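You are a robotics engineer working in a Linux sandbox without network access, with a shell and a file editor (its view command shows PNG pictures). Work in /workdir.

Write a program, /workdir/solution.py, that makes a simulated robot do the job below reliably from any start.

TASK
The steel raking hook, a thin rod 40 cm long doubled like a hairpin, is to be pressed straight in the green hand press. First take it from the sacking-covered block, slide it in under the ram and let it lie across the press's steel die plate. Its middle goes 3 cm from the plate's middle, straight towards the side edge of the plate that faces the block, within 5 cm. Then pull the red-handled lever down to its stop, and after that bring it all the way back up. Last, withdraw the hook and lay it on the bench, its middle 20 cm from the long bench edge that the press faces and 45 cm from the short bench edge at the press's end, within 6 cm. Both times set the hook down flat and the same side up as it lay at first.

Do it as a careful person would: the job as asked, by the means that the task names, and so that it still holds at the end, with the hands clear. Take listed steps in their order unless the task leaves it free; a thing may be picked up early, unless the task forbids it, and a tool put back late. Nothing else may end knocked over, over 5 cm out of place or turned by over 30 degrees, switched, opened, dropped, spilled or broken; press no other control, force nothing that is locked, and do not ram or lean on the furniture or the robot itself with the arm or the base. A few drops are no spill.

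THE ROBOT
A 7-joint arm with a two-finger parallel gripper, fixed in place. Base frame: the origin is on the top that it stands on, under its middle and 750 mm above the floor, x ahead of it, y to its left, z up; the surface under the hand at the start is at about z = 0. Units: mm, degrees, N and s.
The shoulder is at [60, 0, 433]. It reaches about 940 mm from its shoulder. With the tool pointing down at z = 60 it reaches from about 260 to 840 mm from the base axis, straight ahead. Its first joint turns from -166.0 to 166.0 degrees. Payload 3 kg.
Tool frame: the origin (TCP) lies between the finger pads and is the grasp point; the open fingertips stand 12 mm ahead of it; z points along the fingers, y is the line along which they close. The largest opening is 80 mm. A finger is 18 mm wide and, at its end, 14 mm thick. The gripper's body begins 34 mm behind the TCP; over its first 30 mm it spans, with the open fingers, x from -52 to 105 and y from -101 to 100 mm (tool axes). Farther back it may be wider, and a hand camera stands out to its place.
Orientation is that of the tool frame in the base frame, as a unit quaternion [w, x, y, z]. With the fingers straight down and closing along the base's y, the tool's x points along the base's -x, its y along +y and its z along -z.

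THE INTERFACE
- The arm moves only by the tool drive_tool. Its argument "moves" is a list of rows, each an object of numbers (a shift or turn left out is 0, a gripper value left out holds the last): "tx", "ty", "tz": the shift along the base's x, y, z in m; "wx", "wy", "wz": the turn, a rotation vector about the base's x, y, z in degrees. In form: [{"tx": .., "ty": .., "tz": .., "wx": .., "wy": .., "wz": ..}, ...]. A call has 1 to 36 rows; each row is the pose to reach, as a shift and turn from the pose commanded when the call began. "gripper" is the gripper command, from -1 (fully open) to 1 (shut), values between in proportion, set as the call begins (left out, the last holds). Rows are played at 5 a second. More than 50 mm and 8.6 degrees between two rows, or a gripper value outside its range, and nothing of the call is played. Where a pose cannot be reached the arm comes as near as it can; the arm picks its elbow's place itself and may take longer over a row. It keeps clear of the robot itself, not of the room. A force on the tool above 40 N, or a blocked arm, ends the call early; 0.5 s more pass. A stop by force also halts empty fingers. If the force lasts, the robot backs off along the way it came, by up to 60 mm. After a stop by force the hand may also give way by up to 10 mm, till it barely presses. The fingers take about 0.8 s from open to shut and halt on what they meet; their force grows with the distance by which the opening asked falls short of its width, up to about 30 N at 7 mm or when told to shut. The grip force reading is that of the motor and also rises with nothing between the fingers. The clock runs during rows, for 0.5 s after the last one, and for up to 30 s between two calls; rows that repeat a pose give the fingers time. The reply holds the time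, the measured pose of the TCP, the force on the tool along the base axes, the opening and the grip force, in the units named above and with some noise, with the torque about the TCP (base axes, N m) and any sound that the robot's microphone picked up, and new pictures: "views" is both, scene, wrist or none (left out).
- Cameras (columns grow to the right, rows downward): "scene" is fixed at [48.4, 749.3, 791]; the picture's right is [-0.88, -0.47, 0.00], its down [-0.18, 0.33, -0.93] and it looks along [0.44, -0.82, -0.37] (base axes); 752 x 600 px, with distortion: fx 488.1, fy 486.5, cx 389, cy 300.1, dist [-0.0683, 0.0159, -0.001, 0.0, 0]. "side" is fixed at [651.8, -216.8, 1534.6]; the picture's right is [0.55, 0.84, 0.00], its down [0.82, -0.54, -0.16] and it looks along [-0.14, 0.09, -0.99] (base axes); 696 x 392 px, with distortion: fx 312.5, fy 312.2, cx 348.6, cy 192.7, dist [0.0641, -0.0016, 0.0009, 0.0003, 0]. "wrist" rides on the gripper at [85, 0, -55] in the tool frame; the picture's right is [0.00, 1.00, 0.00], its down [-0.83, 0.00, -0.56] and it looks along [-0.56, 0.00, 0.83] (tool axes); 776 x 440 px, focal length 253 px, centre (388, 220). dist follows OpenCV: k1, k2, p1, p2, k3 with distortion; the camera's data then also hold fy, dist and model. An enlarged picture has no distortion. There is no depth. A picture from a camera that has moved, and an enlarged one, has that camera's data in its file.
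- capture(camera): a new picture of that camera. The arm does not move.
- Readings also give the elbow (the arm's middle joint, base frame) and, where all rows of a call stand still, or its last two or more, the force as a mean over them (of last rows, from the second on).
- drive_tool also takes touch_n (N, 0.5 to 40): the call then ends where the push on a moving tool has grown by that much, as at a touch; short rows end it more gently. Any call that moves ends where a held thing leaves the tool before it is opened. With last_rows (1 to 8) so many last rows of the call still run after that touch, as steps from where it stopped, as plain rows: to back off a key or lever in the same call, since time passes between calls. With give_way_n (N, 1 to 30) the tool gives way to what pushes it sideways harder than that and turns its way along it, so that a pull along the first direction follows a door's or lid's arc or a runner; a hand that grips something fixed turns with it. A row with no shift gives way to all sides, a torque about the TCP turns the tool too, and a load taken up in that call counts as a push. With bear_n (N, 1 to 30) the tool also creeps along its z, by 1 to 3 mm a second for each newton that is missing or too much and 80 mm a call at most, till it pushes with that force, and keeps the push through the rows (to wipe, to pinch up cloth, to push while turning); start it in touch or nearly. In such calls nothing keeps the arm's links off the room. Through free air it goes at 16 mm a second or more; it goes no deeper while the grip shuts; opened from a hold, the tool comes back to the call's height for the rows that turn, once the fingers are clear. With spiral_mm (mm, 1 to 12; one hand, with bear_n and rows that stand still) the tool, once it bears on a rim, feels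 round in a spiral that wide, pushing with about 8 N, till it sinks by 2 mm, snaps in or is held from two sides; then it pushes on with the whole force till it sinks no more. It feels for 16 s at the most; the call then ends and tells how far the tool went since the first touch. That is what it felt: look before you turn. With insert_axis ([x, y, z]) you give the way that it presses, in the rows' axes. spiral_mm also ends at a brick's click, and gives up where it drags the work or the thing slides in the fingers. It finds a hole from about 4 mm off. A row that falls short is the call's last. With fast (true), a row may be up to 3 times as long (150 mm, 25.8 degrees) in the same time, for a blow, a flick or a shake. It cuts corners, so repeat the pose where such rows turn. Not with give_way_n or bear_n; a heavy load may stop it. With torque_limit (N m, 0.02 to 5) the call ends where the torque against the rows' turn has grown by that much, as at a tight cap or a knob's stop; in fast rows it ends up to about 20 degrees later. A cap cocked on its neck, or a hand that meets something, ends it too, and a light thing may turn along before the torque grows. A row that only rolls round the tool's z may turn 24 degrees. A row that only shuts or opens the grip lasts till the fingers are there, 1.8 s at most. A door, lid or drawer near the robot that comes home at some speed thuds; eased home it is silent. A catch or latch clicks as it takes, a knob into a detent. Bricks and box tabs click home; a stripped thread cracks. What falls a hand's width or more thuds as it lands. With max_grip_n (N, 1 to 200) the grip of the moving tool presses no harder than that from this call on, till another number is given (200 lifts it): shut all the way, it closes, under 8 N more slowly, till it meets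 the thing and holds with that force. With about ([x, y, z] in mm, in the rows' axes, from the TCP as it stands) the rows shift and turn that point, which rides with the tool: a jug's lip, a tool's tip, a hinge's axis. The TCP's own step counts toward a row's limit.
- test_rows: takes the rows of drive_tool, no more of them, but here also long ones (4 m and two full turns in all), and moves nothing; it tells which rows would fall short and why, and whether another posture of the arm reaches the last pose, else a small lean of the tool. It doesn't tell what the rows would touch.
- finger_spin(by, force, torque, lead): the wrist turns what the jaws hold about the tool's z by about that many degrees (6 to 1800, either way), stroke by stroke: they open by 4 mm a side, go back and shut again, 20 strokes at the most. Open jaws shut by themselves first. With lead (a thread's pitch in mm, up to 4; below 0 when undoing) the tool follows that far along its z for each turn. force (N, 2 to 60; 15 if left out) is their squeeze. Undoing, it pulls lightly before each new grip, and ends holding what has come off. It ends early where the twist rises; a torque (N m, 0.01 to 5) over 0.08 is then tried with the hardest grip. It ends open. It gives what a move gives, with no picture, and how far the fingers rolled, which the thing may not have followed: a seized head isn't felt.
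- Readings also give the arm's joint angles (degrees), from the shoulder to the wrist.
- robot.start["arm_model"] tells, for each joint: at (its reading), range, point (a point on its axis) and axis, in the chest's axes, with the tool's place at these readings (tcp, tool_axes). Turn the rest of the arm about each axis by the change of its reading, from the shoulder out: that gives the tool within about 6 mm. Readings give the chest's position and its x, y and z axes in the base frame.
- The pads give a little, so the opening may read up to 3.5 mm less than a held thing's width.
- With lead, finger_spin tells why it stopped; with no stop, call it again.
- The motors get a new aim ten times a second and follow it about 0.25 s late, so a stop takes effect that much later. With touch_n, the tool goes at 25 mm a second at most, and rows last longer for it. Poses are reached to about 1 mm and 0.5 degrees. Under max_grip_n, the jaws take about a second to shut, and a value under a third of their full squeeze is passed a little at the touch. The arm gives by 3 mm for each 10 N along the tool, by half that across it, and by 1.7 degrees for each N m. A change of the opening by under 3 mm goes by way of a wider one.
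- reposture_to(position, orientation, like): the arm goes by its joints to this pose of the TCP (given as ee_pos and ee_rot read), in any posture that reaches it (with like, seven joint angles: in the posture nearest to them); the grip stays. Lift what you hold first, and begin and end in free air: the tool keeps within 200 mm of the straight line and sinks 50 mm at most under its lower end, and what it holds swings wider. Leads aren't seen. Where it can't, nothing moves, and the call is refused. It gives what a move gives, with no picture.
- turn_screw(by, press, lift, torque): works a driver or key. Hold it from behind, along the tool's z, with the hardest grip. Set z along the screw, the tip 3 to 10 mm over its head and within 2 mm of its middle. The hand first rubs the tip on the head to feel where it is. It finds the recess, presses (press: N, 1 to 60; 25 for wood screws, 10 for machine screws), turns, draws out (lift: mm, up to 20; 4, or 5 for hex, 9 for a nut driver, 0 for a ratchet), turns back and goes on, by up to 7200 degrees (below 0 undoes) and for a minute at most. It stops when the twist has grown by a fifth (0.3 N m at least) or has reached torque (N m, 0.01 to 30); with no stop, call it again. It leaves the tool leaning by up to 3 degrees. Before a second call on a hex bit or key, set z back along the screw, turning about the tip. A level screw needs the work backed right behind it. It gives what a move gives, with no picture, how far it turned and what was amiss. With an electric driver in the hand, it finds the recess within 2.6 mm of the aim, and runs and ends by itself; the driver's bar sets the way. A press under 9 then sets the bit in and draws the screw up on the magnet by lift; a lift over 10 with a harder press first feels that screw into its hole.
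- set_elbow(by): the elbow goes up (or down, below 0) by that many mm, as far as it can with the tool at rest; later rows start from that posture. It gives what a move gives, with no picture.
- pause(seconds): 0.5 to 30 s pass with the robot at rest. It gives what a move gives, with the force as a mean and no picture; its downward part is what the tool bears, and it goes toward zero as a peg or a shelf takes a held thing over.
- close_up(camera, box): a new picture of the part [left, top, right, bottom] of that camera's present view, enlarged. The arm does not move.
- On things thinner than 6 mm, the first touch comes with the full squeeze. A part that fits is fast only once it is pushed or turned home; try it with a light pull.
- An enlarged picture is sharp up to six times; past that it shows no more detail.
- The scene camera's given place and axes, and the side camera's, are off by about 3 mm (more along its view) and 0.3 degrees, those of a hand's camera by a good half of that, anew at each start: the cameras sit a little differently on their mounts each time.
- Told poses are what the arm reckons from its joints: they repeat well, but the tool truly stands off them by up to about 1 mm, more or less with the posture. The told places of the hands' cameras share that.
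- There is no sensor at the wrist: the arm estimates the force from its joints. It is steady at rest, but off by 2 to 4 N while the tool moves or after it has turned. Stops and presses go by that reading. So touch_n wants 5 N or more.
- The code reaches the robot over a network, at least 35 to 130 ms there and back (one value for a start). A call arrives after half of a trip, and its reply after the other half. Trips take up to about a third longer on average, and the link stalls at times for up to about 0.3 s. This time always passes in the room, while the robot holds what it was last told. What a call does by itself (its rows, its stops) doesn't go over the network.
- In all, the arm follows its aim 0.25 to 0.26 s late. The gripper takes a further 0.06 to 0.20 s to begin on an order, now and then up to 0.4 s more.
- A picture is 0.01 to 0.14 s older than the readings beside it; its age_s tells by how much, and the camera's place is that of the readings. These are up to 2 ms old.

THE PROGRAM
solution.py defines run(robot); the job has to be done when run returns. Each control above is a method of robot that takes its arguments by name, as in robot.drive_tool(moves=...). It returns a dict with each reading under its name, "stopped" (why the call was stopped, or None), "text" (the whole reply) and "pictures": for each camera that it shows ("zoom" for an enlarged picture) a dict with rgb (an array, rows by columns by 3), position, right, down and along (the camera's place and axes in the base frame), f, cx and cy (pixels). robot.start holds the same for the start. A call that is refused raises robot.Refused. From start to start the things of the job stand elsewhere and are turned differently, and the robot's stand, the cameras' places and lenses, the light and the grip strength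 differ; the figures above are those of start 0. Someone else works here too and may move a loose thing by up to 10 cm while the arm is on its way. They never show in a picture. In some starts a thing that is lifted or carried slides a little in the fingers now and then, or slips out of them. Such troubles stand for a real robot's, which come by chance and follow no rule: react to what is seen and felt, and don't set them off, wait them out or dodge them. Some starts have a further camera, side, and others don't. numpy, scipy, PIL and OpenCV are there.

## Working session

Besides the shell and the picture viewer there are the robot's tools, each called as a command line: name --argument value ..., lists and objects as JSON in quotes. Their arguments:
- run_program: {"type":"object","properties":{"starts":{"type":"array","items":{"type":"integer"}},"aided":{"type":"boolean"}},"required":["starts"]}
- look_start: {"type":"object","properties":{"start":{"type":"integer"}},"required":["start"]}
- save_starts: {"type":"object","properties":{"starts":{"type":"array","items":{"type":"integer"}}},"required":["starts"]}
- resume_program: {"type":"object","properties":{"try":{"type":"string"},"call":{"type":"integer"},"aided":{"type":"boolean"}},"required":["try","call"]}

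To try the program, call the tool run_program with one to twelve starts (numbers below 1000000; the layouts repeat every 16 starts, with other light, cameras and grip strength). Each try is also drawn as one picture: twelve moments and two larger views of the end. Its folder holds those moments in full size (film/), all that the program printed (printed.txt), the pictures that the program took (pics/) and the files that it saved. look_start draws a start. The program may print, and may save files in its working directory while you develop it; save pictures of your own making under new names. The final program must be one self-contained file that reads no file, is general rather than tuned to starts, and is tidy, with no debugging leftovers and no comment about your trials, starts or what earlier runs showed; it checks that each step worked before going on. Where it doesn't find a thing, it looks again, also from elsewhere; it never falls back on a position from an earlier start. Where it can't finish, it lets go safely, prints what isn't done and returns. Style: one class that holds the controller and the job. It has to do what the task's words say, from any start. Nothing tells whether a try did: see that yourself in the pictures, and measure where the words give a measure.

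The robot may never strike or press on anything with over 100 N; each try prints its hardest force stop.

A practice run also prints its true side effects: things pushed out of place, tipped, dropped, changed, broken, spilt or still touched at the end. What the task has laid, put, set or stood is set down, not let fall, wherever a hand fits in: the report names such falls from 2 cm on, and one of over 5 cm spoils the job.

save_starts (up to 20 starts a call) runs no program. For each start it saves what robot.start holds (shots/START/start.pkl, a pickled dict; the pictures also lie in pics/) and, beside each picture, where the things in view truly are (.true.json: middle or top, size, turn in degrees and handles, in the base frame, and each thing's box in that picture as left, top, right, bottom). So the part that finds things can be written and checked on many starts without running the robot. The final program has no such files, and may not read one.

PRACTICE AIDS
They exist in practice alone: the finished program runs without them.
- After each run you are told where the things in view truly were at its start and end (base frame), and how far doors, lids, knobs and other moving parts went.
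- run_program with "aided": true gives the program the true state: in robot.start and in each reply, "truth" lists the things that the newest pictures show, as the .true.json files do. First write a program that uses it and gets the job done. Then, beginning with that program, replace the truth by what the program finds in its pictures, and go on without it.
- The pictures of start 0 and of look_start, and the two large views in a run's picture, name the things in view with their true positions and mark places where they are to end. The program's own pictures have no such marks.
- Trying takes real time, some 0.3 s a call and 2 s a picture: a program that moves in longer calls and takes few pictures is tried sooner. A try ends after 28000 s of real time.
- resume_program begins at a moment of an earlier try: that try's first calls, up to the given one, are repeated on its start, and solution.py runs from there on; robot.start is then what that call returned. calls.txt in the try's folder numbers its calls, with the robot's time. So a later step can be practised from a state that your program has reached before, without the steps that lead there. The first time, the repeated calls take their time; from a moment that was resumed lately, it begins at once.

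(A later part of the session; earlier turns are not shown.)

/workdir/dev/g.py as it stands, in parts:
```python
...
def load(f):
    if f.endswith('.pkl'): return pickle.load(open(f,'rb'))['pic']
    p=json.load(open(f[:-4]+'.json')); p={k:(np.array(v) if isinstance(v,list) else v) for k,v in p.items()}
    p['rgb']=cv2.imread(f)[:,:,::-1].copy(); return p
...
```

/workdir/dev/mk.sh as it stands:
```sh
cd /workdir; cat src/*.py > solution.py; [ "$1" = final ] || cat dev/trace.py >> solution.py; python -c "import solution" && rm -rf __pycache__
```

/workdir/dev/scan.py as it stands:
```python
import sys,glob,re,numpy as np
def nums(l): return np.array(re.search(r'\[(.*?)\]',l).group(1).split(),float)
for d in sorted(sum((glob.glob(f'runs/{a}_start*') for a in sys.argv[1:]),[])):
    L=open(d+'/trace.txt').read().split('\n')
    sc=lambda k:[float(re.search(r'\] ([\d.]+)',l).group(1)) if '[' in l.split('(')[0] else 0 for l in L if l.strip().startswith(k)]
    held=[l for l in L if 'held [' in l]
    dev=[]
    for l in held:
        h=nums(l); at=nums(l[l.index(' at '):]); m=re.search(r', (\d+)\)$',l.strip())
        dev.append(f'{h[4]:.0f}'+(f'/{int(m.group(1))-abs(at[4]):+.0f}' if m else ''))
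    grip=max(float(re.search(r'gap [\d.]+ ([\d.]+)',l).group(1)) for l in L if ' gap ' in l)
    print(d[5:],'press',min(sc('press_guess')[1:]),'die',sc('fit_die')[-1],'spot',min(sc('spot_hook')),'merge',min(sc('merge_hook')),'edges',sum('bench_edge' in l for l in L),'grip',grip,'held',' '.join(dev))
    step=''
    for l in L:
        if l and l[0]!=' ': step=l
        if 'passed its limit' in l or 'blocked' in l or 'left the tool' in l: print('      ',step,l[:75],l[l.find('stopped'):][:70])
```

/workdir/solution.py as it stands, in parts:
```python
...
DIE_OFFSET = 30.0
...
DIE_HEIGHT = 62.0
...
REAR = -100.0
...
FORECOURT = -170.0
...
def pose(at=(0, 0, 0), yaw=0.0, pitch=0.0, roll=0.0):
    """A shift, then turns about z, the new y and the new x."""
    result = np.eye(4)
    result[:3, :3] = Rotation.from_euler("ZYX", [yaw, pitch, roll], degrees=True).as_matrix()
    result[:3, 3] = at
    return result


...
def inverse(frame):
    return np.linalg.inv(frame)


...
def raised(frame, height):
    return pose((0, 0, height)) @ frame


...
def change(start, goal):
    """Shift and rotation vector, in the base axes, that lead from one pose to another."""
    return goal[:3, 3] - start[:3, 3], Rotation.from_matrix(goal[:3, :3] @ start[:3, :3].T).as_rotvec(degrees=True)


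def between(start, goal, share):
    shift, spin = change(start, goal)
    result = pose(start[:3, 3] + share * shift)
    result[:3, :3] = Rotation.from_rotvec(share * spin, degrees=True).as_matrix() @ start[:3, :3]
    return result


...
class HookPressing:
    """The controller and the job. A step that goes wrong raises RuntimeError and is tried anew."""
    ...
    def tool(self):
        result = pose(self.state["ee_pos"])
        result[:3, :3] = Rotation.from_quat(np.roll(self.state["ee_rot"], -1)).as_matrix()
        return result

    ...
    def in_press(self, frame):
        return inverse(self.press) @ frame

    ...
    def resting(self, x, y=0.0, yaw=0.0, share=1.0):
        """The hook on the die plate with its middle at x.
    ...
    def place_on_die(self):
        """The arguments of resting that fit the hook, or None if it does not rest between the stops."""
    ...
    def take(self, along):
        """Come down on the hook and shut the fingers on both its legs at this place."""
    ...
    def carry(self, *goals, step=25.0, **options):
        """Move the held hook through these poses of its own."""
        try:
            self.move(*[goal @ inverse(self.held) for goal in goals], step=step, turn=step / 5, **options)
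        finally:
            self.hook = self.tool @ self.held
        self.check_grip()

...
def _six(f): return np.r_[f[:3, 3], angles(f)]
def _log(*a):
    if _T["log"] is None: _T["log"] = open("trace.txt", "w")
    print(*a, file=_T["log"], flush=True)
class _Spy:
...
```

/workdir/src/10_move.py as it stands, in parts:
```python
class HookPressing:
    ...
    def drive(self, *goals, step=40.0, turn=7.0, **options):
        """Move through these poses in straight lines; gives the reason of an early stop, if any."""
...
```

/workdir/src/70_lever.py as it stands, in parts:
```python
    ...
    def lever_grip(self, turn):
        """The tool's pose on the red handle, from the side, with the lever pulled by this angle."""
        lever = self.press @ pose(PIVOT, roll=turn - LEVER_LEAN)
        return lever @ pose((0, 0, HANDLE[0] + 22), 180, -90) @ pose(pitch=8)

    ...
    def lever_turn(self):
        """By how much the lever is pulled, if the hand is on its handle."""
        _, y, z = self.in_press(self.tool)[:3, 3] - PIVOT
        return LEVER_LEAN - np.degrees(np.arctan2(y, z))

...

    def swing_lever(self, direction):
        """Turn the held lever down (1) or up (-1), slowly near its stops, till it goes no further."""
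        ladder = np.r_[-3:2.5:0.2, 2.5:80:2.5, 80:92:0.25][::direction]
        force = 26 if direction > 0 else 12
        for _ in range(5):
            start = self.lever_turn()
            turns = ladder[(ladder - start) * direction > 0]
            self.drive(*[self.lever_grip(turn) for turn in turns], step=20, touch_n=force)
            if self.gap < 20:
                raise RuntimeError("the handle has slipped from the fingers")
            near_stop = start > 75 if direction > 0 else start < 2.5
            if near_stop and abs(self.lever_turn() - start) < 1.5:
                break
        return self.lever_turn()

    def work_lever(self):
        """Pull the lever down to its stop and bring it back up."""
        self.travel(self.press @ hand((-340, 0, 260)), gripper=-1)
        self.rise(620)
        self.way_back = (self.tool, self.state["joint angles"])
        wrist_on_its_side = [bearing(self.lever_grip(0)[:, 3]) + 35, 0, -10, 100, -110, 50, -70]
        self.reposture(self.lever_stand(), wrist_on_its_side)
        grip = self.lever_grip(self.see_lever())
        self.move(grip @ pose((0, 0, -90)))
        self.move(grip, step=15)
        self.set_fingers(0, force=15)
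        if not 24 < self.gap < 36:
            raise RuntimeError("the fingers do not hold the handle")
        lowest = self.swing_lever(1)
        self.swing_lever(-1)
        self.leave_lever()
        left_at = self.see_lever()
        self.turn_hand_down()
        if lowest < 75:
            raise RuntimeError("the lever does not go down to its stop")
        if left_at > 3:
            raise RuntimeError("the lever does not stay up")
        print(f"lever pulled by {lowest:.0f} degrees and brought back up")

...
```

```bash
cd /workdir; python dev/scan.py 028 | cut -c1-260; grep -h -A8 "^swing_lever" runs/028_start5[67]/trace.txt | grep drive | cut -c1-200; sed -n '/^slide_to_ledge/,/^watch_held/p' runs/028_start56/trace.txt | cut -c1-200
```

```text
028_start56 press 0.67 die 0.68 spot 0.94 merge 0.94 edges 2 grip 26.5 held -0 -2 -2 -2 0 -0
       swing_lever    #95 drive 207.8 [957.2, -188.8, 591.9] gap 30.0 13.5 F [2.9, 1.0, 0.3] e stopped in row 21: the force on the tool passed its limit at 
028_start57 press 0.75 die 0.83 spot 0.97 merge 0.97 edges 2 grip 38.5 held -1 0 0 0 1 0
   #91 drive 171.2 [771.2, -375.0, 534.1] gap 30.0 15.3 F [6.4, 2.1, 1.1] el 684 [ -17   25   -9   92 -138   40    6]  
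   #92 drive 181.8 [712.2, -432.6, 425.1] gap 30.7 15.8 F [-0.5, 0.2, 6.4] el 671 [ -25   29   -6  101 -148   46   48] stopped in row 34: the force on the tool changed by as much  ['heard: thud']
   #93 drive 185.6 [712.3, -432.9, 424.7] gap 30.7 16.1 F [2.2, 2.8, 4.4] el 671 [ -25   29   -6  101 -148   47   48] stopped in row 16: the force on the tool changed by as much  
   #94 drive 202.4 [926.2, -218.8, 600.9] gap 30.0 14.2 F [5.5, 4.8, 4.5] el 597 [  -6   45   -8   55 -112   37  -68]  
   #95 drive 207.8 [957.2, -188.8, 591.9] gap 30.0 13.5 F [2.9, 1.0, 0.3] el 546 [  -7   55   -5   40 -107   35  -85] stopped in row 21: the force on the tool passed its limit at 
   #96 drive 208.8 [957.3, -188.8, 591.9] gap 30.0 13.8 F [-0.9, -0.1, -0.5] el 545 [  -7   55   -5   40 -107   35  -85] stopped in row 2: the force on the tool changed by as much a 
   #97 drive 211.0 [957.4, -188.8, 591.4] gap 79.9 0.0 F [0.4, 0.1, -0.3] el 545 [  -7   55   -5   40 -106   35  -86]  
   #98 drive 212.5 [891.7, -129.0, 579.0] gap 79.9 0.0 F [1.2, -0.7, -1.1] el 654 [   4   33  -11   77 -118   44  -68]  
   #99 drive 214.5 [717.5, 32.6, 628.0] gap 79.9 0.0 F [1.6, -1.6, 0.2] el 747 [  20    1   -4  115 -112   66  -72]  
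   #86 drive 170.9 [759.1, -383.5, 519.7] gap 30.0 15.8 F [-0.2, 3.7, 5.1] el 686 [ -20   25   -7   94 -141   41   14]  
   #87 drive 180.6 [714.2, -428.9, 425.9] gap 30.8 15.8 F [-1.0, 4.1, 4.6] el 672 [ -26   28   -5  101 -148   46   48] stopped in row 32: the force on the tool changed by as much  ['heard: thud']
   #88 drive 184.6 [714.2, -429.0, 425.6] gap 31.2 16.1 F [-0.5, 1.6, 6.5] el 672 [ -25   28   -5  101 -147   46   48] stopped in row 17: the force on the tool changed by as much  
   #89 drive 201.4 [930.6, -212.7, 597.7] gap 30.0 12.3 F [3.3, 1.4, 1.2] el 594 [  -7   46   -7   54 -113   36  -69]  
   #90 drive 206.6 [955.9, -187.8, 590.4] gap 30.0 11.6 F [-0.2, -0.4, -0.2] el 552 [  -7   54   -5   42 -108   36  -84] stopped in row 20: the force on the tool changed by as much  
   #91 drive 207.7 [956.0, -187.9, 590.5] gap 30.0 15.3 F [-0.5, -0.1, -1.5] el 552 [  -7   54   -5   42 -108   35  -84] stopped in row 2: the force on the tool changed by as much a 
   #92 drive 209.9 [956.3, -187.6, 592.6] gap 79.8 0.1 F [0.4, 0.3, 0.2] el 551 [  -7   54   -5   41 -108   34  -85]  
   #93 drive 211.5 [889.9, -127.2, 580.5] gap 79.8 0.1 F [1.6, 1.7, -1.1] el 657 [   4   32  -10   77 -118   44  -68]  
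   #94 drive 213.7 [717.6, 35.7, 627.6] gap 79.8 0.1 F [1.6, 0.4, -1.2] el 747 [  19    1   -4  115 -113   66  -71]  
slide_to_ledge
find_block_corner
block_front
   #23 drive 36.1 [698.4, 28.9, 234.7] gap 0.0 20.3 F [-0.7, -0.5, -0.1] el 666 [ -1  30   4 107  -3  43  50]  
   #24 repos 37.3 [698.7, 28.6, 235.0] gap 0.0 20.7 F [-0.8, 0.3, -0.4] el 663 [-14  31  18 107 -13  44  56]  
   #25 drive 39.9 [697.4, 29.5, 184.3] gap 0.0 20.2 F [-1.5, -1.1, 1.4] el 640 [-12  36  16 107 -15  39  58]  
   #26 drive 47.6 [634.5, 92.1, 184.0] gap 0.0 20.3 F [0.4, -0.4, -1.0] el 670 [ -8  29  16 120 -15  33  65]  
   #27 drive 49.8 [624.3, 103.6, 184.8] gap 0.0 20.6 F [1.3, -0.2, 1.3] el 674 [ -7  28  16 122 -15  32  66] stopped in row 8: the force on the tool changed by as much a 
   #28 drive 50.9 [624.3, 103.5, 184.7] gap 0.0 20.5 F [0.7, -0.2, -0.2] el 674 [ -7  28  16 122 -15  32  66] stopped in row 3: the force on the tool changed by as much a 
   #29 drive 51.7 [629.8, 97.9, 184.3] gap 0.0 20.2 F [0.4, -0.4, -0.9] el 672 [ -7  29  16 121 -15  33  65]  
   #30 drive 52.6 [630.3, 98.2, 244.2] gap 0.0 20.7 F [0.2, 0.1, -1.7] el 698 [ -8  22  18 121 -11  39  63]  
   corner [-383.8   45.5]
take
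   #31 drive 54.6 [470.1, 164.2, 265.1] gap 60.2 0.0 F [0.7, -1.3, -0.6] el 753 [ -7  -4  30 155  20  19  51]  
   #32 drive 55.9 [470.9, 164.9, 315.9] gap 60.2 0.1 F [-0.4, 0.2, -1.6] el 757 [ -6 -12  29 153  22  29  50]  
   #33 drive 58.5 [470.6, 164.4, 264.7] gap 60.2 0.1 F [0.2, -0.2, 1.3] el 753 [ -6  -3  30 154  20  19  51]  
   v12 look
   #35 drive 61.2 [470.7, 164.7, 213.6] gap 60.2 0.1 F [-0.4, 0.6, 0.1] el 738 [ -6   7  27 155  11   9  57]  
   #36 drive 64.2 [471.4, 165.2, 190.6] gap 60.5 0.2 F [1.6, -0.1, 0.8] el 727 [ -2  12  23 154   7   4  60] stopped in row 11: the force on the tool changed by as much  
   #37 drive 65.4 [471.1, 165.1, 190.4] gap 60.5 0.1 F [-0.1, 0.8, 0.6] el 727 [ -4  12  24 154   8   4  58] stopped in row 2: the force on the tool changed by as much a 
   #38 drive 66.2 [471.1, 164.8, 193.5] gap 60.2 0.1 F [-0.2, 0.6, -0.6] el 728 [ -4  11  25 154   8   5  58]  
   #39 drive 68.7 [471.1, 164.9, 193.5] gap 32.2 26.0 F [-0.2, 0.2, -0.5] el 728 [ -4  11  25 154   8   5  58]  
   #40 drive 71.1 [509.9, 203.7, 203.8] gap 32.2 25.7 F [-0.6, 0.1, -1.6] el 717 [  8  15  15 138  -9  27  77]  
   #41 drive 72.8 [510.4, 204.0, 196.7] gap 32.2 25.7 F [-0.8, -0.7, 1.4] el 713 [  8  16  15 138  -9  26  76] stopped in row 6: the force on the tool changed by as much a 
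   #42 drive 73.9 [510.4, 203.8, 196.7] gap 32.2 25.9 F [-0.9, -0.7, 0.8] el 713 [  8  16  15 138  -9  26  77] stopped in row 3: the force on the tool changed by as much a 
   #43 drive 74.7 [510.4, 203.9, 196.9] gap 32.2 25.9 F [-0.5, -0.4, -0.2] el 713 [  8  16  15 138 -10  27  77]  
   #44 drive 77.8 [603.5, 109.3, 198.1] gap 32.2 26.0 F [-0.8, 0.6, -2.7] el 691 [  0  23  11 126  -8  31  62]  
   #45 drive 79.6 [603.3, 109.4, 197.9] gap 60.0 0.2 F [-1.0, 0.6, -1.5] el 691 [  0  23  11 126  -8  31  62]  
take_at_ledge
   #46 drive 80.9 [618.3, 94.3, 201.2] gap 60.0 0.1 F [0.1, 0.0, -2.3] el 688 [ -1  24  10 124  -8  32  61]  
   #47 drive 82.5 [618.5, 93.8, 188.2] gap 60.0 0.0 F [-0.6, 0.7, 1.2] el 681 [ -1  26  10 123  -8  31  61]  
   #48 drive 85.0 [618.4, 93.8, 188.3] gap 30.7 25.7 F [-0.6, 0.9, 1.4] el 681 [ -1  26  10 123  -8  31  61]  
   #49 drive 86.2 [618.4, 93.5, 218.4] gap 30.7 25.9 F [-0.5, 0.4, -1.7] el 695 [ -2  22  11 124  -7  35  60]  
watch_held
```

```bash
cd /workdir; python - <<'EOF'
s=open('src/70_lever.py').read()
a=s.index('    def swing_lever'); b=s.index('    def work_lever')
s=s[:a]+'''    def swing_lever(self, direction):
        """Turn the held lever down (1) or up (-1) till near its stop, then feel for that from rest."""
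        swing = np.linspace(2, 80, 33)[::direction]
        creep, push = (np.arange(80, 92, 0.25), 22) if direction > 0 else (np.arange(2, -3, -0.2), 12)
        for turns, force in [(swing, 26)] * 3 + [(creep, push)] * 2:
            ahead = (turns - self.lever_turn()) * direction
            if ahead[-1] > 1 and ahead[0] < 2.5:
                self.drive(*[self.lever_grip(turn) for turn in turns[ahead > 0]], step=20, touch_n=force)
            if self.gap < 20:
                raise RuntimeError("the handle has slipped from the fingers")
        return self.lever_turn()

'''+s[b:]
open('src/70_lever.py','w').write(s)
EOF
sh dev/mk.sh
```

```text
(no output)
```

run_program --starts '[58,59]'

```text
start 58: the program ran to its end; ended at 303 s after 145 calls; force stops 0; side effects: none; picture: runs/029_start58/film.png
truly, at the start (base frame, mm): raking hook middle [534.0, 201.0, 188.0], turned -36.0 degrees; press die top [799.0, -247.0, 62.0], turned -45.0 degrees; press lever middle [929.0, -211.0, 456.0], turned to -0.0 degrees (shut 0.0, open 85.0); bench's press end top [516.0, -474.0, 0.0], turned -45.0 degrees
truly, at the end (base frame, mm): raking hook middle [548.0, -442.0, 3.0], turned -43.0 degrees; press die top [799.0, -247.0, 62.0], turned -45.0 degrees; press lever middle [929.0, -211.0, 456.0], turned to -0.0 degrees (shut 0.0, open 85.0); bench's press end top [516.0, -474.0, 0.0], turned -45.0 degrees; press ram middle [799.0, -247.0, 281.0], slid to 0.0 (shut 0.0, open 86.0)
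truly, parts that move: press lever turns from 0 (shut) to 85 (open) degrees: -0 at the start, -0 to 81.8 on the way, -0 at the end; press ram slides from 0 (shut) to 86 (open) mm: -0 at the start, -0 to 82.8 on the way, 0 at the end; hinge's free leaf turns from 178 (shut) to 0 (open) degrees: -0 at the start, -0 to -0 on the way, -0 at the end; hinge's free leaf turns from 178 (shut) to 0 (open) degrees: -0 at the start, -0 to -0 on the way, -0 at the end; hinge's free leaf turns from 178 (shut) to 0 (open) degrees: -0 at the start, -0 to -0 on the way, -0 at the end
hook lies across the die plate, 1 mm from its place
lever pulled by 82 degrees and brought back up
hook lies on the bench, 2 mm from its place
done

start 59: the program ran to its end; ended at 294 s after 142 calls; force stops 0; side effects: none; picture: runs/029_start59/film.png
truly, at the start (base frame, mm): raking hook middle [503.0, 190.0, 188.0], turned -42.0 degrees; press die top [799.0, -247.0, 62.0], turned -45.0 degrees; press lever middle [929.0, -211.0, 456.0], turned to -0.0 degrees (shut 0.0, open 85.0); bench's press end top [516.0, -474.0, 0.0], turned -45.0 degrees
truly, at the end (base frame, mm): raking hook middle [553.0, -439.0, 3.0], turned -44.0 degrees; press die top [799.0, -247.0, 62.0], turned -45.0 degrees; press lever middle [929.0, -211.0, 456.0], turned to -0.0 degrees (shut 0.0, open 85.0); bench's press end top [516.0, -474.0, 0.0], turned -45.0 degrees; press ram middle [799.0, -247.0, 281.0], slid to 0.0 (shut 0.0, open 86.0)
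truly, parts that move: press lever turns from 0 (shut) to 85 (open) degrees: -0 at the start, -0 to 81.8 on the way, -0 at the end; press ram slides from 0 (shut) to 86 (open) mm: -0 at the start, -0 to 82.7 on the way, 0 at the end; hinge's free leaf turns from 178 (shut) to 0 (open) degrees: -0 at the start, -0 to -0 on the way, -0 at the end
hook lies across the die plate, 1 mm from its place
lever pulled by 82 degrees and brought back up
hook lies on the bench, 1 mm from its place
done
```

```bash
cd /workdir; grep -h -A8 "^swing_lever" runs/029_start5[89]/trace.txt | grep -E "drive|swing" | cut -c1-200
```

```text
swing_lever
   #88 drive 179.4 [716.8, -426.3, 437.8] gap 30.0 15.2 F [-2.4, 3.7, 9.0] el 675 [ -32   28    3  101 -149   47   40]  
   #89 drive 184.1 [713.8, -430.4, 425.4] gap 30.4 17.2 F [-5.1, 3.6, 5.0] el 672 [ -32   28    3  101 -149   48   44] stopped in row 20: the force on the tool changed by as much  ['heard: thud']
   #90 drive 187.8 [714.6, -430.5, 424.9] gap 31.0 16.0 F [-2.5, 4.1, 6.1] el 672 [ -32   28    3  101 -149   47   45] stopped in row 15: the force on the tool changed by as much  
   swing_lever 81.79630799938076
swing_lever
   #91 drive 204.7 [950.0, -196.5, 592.8] gap 30.0 12.2 F [3.5, 1.0, 2.3] el 561 [ -10   52    2   44 -113   38  -81]  
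   #92 drive 208.7 [957.4, -188.7, 590.3] gap 30.0 15.1 F [4.4, -0.5, -0.5] el 548 [  -9   55    1   41 -112   37  -85] stopped in row 17: the force on the tool changed by as much  
   #93 drive 209.7 [957.3, -188.7, 590.3] gap 30.0 15.0 F [-0.3, -1.0, -0.2] el 549 [ -10   55    1   41 -112   36  -85] stopped in row 2: the force on the tool changed by as much a 
   swing_lever 0.10602749238874054
   #94 drive 211.9 [957.3, -188.5, 590.3] gap 79.9 0.1 F [-0.8, 0.1, 0.1] el 549 [ -10   55    1   41 -112   36  -85]  
   #95 drive 213.6 [890.9, -129.5, 578.2] gap 79.9 0.0 F [1.3, 0.7, 0.4] el 655 [  -1   32   -4   78 -121   47  -68]  
   #96 drive 215.7 [716.4, 35.7, 628.5] gap 79.9 0.2 F [-0.2, -0.2, -0.1] el 748 [  13    1    3  116 -113   66  -72]  
swing_lever
   #85 drive 172.0 [716.9, -425.8, 437.2] gap 30.0 13.1 F [-0.6, 4.0, 2.7] el 675 [ -25   28   -5  100 -148   46   42]  
   #86 drive 177.2 [713.4, -429.6, 425.6] gap 30.7 15.4 F [-0.7, 2.7, 2.8] el 672 [ -26   28   -4  101 -149   47   48] stopped in row 23: the force on the tool changed by as much  ['heard: thud']
   #87 drive 180.8 [713.6, -429.6, 425.5] gap 30.9 16.2 F [1.9, 3.4, 4.6] el 672 [ -26   28   -4  101 -149   47   48] stopped in row 15: the force on the tool changed by as much  
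   swing_lever 81.59588976829173
swing_lever
   #88 drive 197.7 [947.4, -195.3, 594.7] gap 30.0 12.9 F [6.5, 0.1, 6.8] el 567 [  -7   51   -5   46 -110   37  -79]  
   #89 drive 201.6 [956.2, -186.6, 591.5] gap 30.0 14.4 F [-1.6, 2.5, 0.4] el 550 [  -7   54   -4   41 -108   36  -84] stopped in row 17: the force on the tool changed by as much  
   #90 drive 203.0 [956.4, -186.8, 591.5] gap 30.0 14.0 F [-0.8, -0.9, 2.0] el 550 [  -7   54   -4   41 -108   36  -85] stopped in row 4: the force on the tool changed by as much a 
   swing_lever -0.2069471707888848
   #91 drive 205.2 [956.2, -187.6, 589.0] gap 80.0 0.0 F [-0.9, -1.4, 0.4] el 552 [  -7   54   -4   42 -109   35  -85]  
   #92 drive 206.8 [890.2, -127.8, 576.9] gap 80.0 0.1 F [-1.1, -1.9, -1.4] el 656 [   3   32   -9   78 -119   44  -68]  
   #93 drive 208.8 [716.0, 34.8, 628.8] gap 80.0 0.1 F [0.8, -0.5, -0.5] el 748 [  18    1   -3  116 -112   66  -72]  
```

View /workdir/runs/029_start58/film.png

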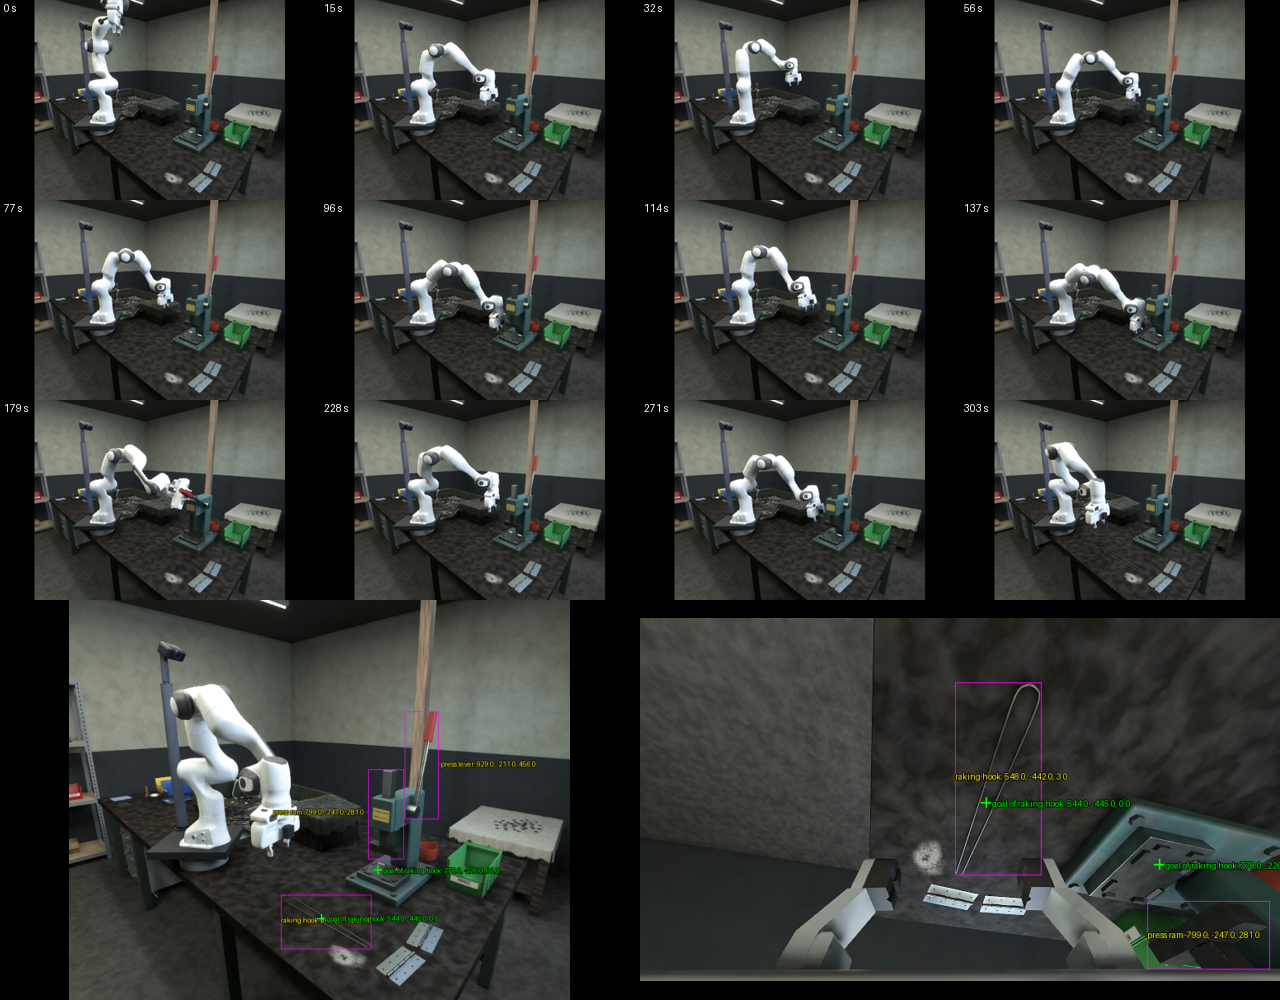

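```bash
cd /workdir; sh dev/mk.sh final; cat >> solution.py <<'EOF'


def run(robot):
    j = HookPressing(robot)
    j.press = pose((800.2, -245.6, 62), -45)
    t0 = j.lever_turn()
    g0 = j.tool @ inverse(j.lever_grip(t0))
    for t in np.arange(2, -1.3, -0.3):
        j.state = robot.drive_tool(moves=[dict(zip(("tx","ty","tz"), (change(j.aim, g0 @ j.lever_grip(t))[0]/1000).tolist()))]*3)
        j.aim = g0 @ j.lever_grip(t)
        F = np.array(j.state["force"])
        print(round(t,2), round(j.lever_turn(),2), j.gap, j.state["grip_force"], np.round(F @ j.tool[:3,:3],1), j.state["stopped"])
        if j.state["stopped"]: print(j.state["text"]); break
EOF
```

```text
(no output)
```

resume_program --try "029_start59" --call 88

```text
start 59: the program ran to its end; ended at 211 s after 11 calls; force stops 0; side effects: press lever is still touched; picture: runs/030_start59/film.png
truly, at the start (base frame, mm): raking hook middle [503.0, 190.0, 188.0], turned -42.0 degrees; press die top [799.0, -247.0, 62.0], turned -45.0 degrees; press lever middle [929.0, -211.0, 456.0], turned to -0.0 degrees (shut 0.0, open 85.0); bench's press end top [516.0, -474.0, 0.0], turned -45.0 degrees
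truly, at the end (base frame, mm): raking hook middle [783.0, -225.0, 65.0], turned -43.0 degrees; press die top [799.0, -247.0, 62.0], turned -45.0 degrees; press lever middle [929.0, -211.0, 456.0], turned to -0.0 degrees (shut 0.0, open 85.0); bench's press end top [516.0, -474.0, 0.0], turned -45.0 degrees; press ram middle [799.0, -247.0, 281.0], slid to -0.0 (shut 0.0, open 86.0)
truly, parts that move: press lever turns from 0 (shut) to 85 (open) degrees: -0 at the start, -0 to 81.8 on the way, -0 at the end; press ram slides from 0 (shut) to 86 (open) mm: -0 at the start, -0 to 82.7 on the way, -0 at the end
2.0 2.16 30.0 13.2 [ 6.9 -3.1  5.3] None
1.7 1.82 30.0 13.6 [ 8.1 -3.6  4.3] None
1.4 1.5 30.2 13.9 [ 7.7 -4.2  4.3] None
1.1 1.21 30.2 14.5 [ 8.1 -4.5  3.8] None
0.8 0.88 30.4 15.0 [ 8.2 -4.4  4.5] None
0.5 0.6 30.4 14.7 [ 7.2 -4.2  3.6] None
0.2 0.28 30.7 15.3 [ 7.2 -4.   4. ] None
-0.1 0.28 30.7 15.1 [6.3 0.5 0. ] None
-0.4 0.26 30.7 15.7 [ 4.7  6.6 -7.1] None
-0.7 0.26 30.7 15.7 [ 4.6 10.5 -8. ] None
-1.0 0.28 30.7 15.3 [  3.6  15.1 -10.7] None
```

```bash
cd /workdir; sed -i 's/(np.arange(2, -3, -0.2), 12)/(np.arange(2, -3, -0.2), 8)/' src/70_lever.py; ls runs/026_start32 runs/026_start32/pics | head -70 | tr '\n' ' '; ls shots | tr '\n' ' '; cat runs/026_start32/pics/000_scene.json | head -c 600
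```

```text
runs/026_start32: calls.txt film film.png pics printed.txt solution.py trace.txt v01.pkl v02.pkl v03.pkl v04.pkl v05.pkl v06.pkl v07.pkl v08.pkl v09.pkl v10.pkl v11.pkl v12.pkl v13.pkl v14.pkl v15.pkl v16.pkl v17.pkl v18.pkl v19.pkl v20.pkl v21.pkl v22.pkl v23.pkl v24.pkl v25.pkl v26.pkl v27.pkl v28.pkl v29.pkl v30.pkl v31.pkl v32.pkl v33.pkl v34.pkl v35.pkl  runs/026_start32/pics: 000_scene.json 000_scene.png 000_side.json 000_side.png 000_wrist.json 000_wrist.png 002_wrist.json 002_wrist.png 005_wrist.json 005_wrist.png 007_wrist.json 007_wrist.png 008_zoom.json 008_zoom.png 010_wrist.json 010_wrist.png 011_zoom.json 011_zoom.png 014_wrist.json 014_wrist.png 016_wrist.json 016_wrist.png 021_wrist.json 021_wrist.png 024_wrist.json 0 1 10 11 12 13 14 15 2 3 4 5 6 7 8 9 {"position": [742.6, -1191.7, 855.6], "right": [0.9911, 0.1335, 0.0], "down": [0.0631, -0.4689, -0.881], "along": [-0.1176, 0.8731, -0.4731], "f": 429.5, "cx": 389.0, "cy": 300.1, "fy": 428.1, "dist": [-0.0683, 0.0159, -0.001, 0.0, 0], "model": "radial", "age_s": 0.121}
```

```bash
cd /workdir; cat > dev/mk_faults.py <<'EOF'
import json, sys, glob, subprocess
subprocess.run("sh dev/mk.sh", shell=True)
table = {}
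for item in sys.argv[1:]:
    start, fault = item.split(":")
    f = sorted(glob.glob(f"runs/*_start{start}/pics/000_scene.json"))[0]
    table[tuple(json.load(open(f))["position"])] = fault
code = '''

# ---- dev faults
_TABLE = %r
_F = {"fault": None, "watch": 0}
def _drop(self):
    _log("DROP", _six(self.in_press(self.tool @ self.held)))
    print("DROP at", _six(self.in_press(self.tool @ self.held)))
    self.drive(*[self.tool] * 3, gripper=-0.3)
    self.drive(*[self.tool] * 5, gripper=1)
    _F["fault"] = None
    raise RuntimeError("left the tool")
_watch = HookPressing.watch_held
def watch(self):
    _watch(self)
    _F["watch"] += 1
    f = _F["fault"] or ""
    if f == "w%%d" %% _F["watch"]: _drop(self)
    if f.startswith("p") and _F["watch"] == 1:
        over = self.press @ pose((-310, FORECOURT, self.hook[2, 3] - DIE_HEIGHT))
        self.carry(between(self.hook, over, float(f[1:])))
        _drop(self)
HookPressing.watch_held = watch
_corner = HookPressing.find_block_corner
def corner(self):
    _corner(self)
    f = _F["fault"] or ""
    if f.startswith("m"):
        x, y, yaw = map(float, f[1:].split(","))
        self.hook = self.hook @ pose((x, y, 0), yaw)
        print("OFFSET", f); _F["fault"] = None
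HookPressing.find_block_corner = corner
_slide = HookPressing.slide_in
def slide(self):
    if _F["fault"] == "s":
        x, y, yaw = self.place_on_die()
        self.take(min(REAR, REAR - DIE_OFFSET - x))
        self.carry(self.resting(x, y / 2, yaw / 2, 0.5), raised(self.resting(x, share=0), 1), step=8)
        self.carry(raised(self.resting(x + 20, share=0), 1), step=8)
        _drop(self)
    _slide(self)
HookPressing.slide_in = slide
def run(robot):
    p = np.array(robot.start["pictures"]["scene"]["position"])
    _F["fault"] = min(_TABLE.items(), key=lambda kv: np.linalg.norm(p - kv[0]))[1]
    print("fault", _F["fault"])
    job = HookPressing(_Spy(robot))
    if not _F["fault"] in ("w5", "w6"):
        job.press_hook = job.unload_press = lambda: None
    job.run()
''' % table
open("solution.py", "a").write(code)
EOF
python dev/mk_faults.py 32:w1 33:p0.2 34:p0.35 35:p0.5 36:w2 37:w3 38:w4 39:m40,0,0 40:w6 41:m-40,0,0 42:m0,50,10 43:s; python -c "import solution"; rm -rf __pycache__
```

```text
(no output)
```

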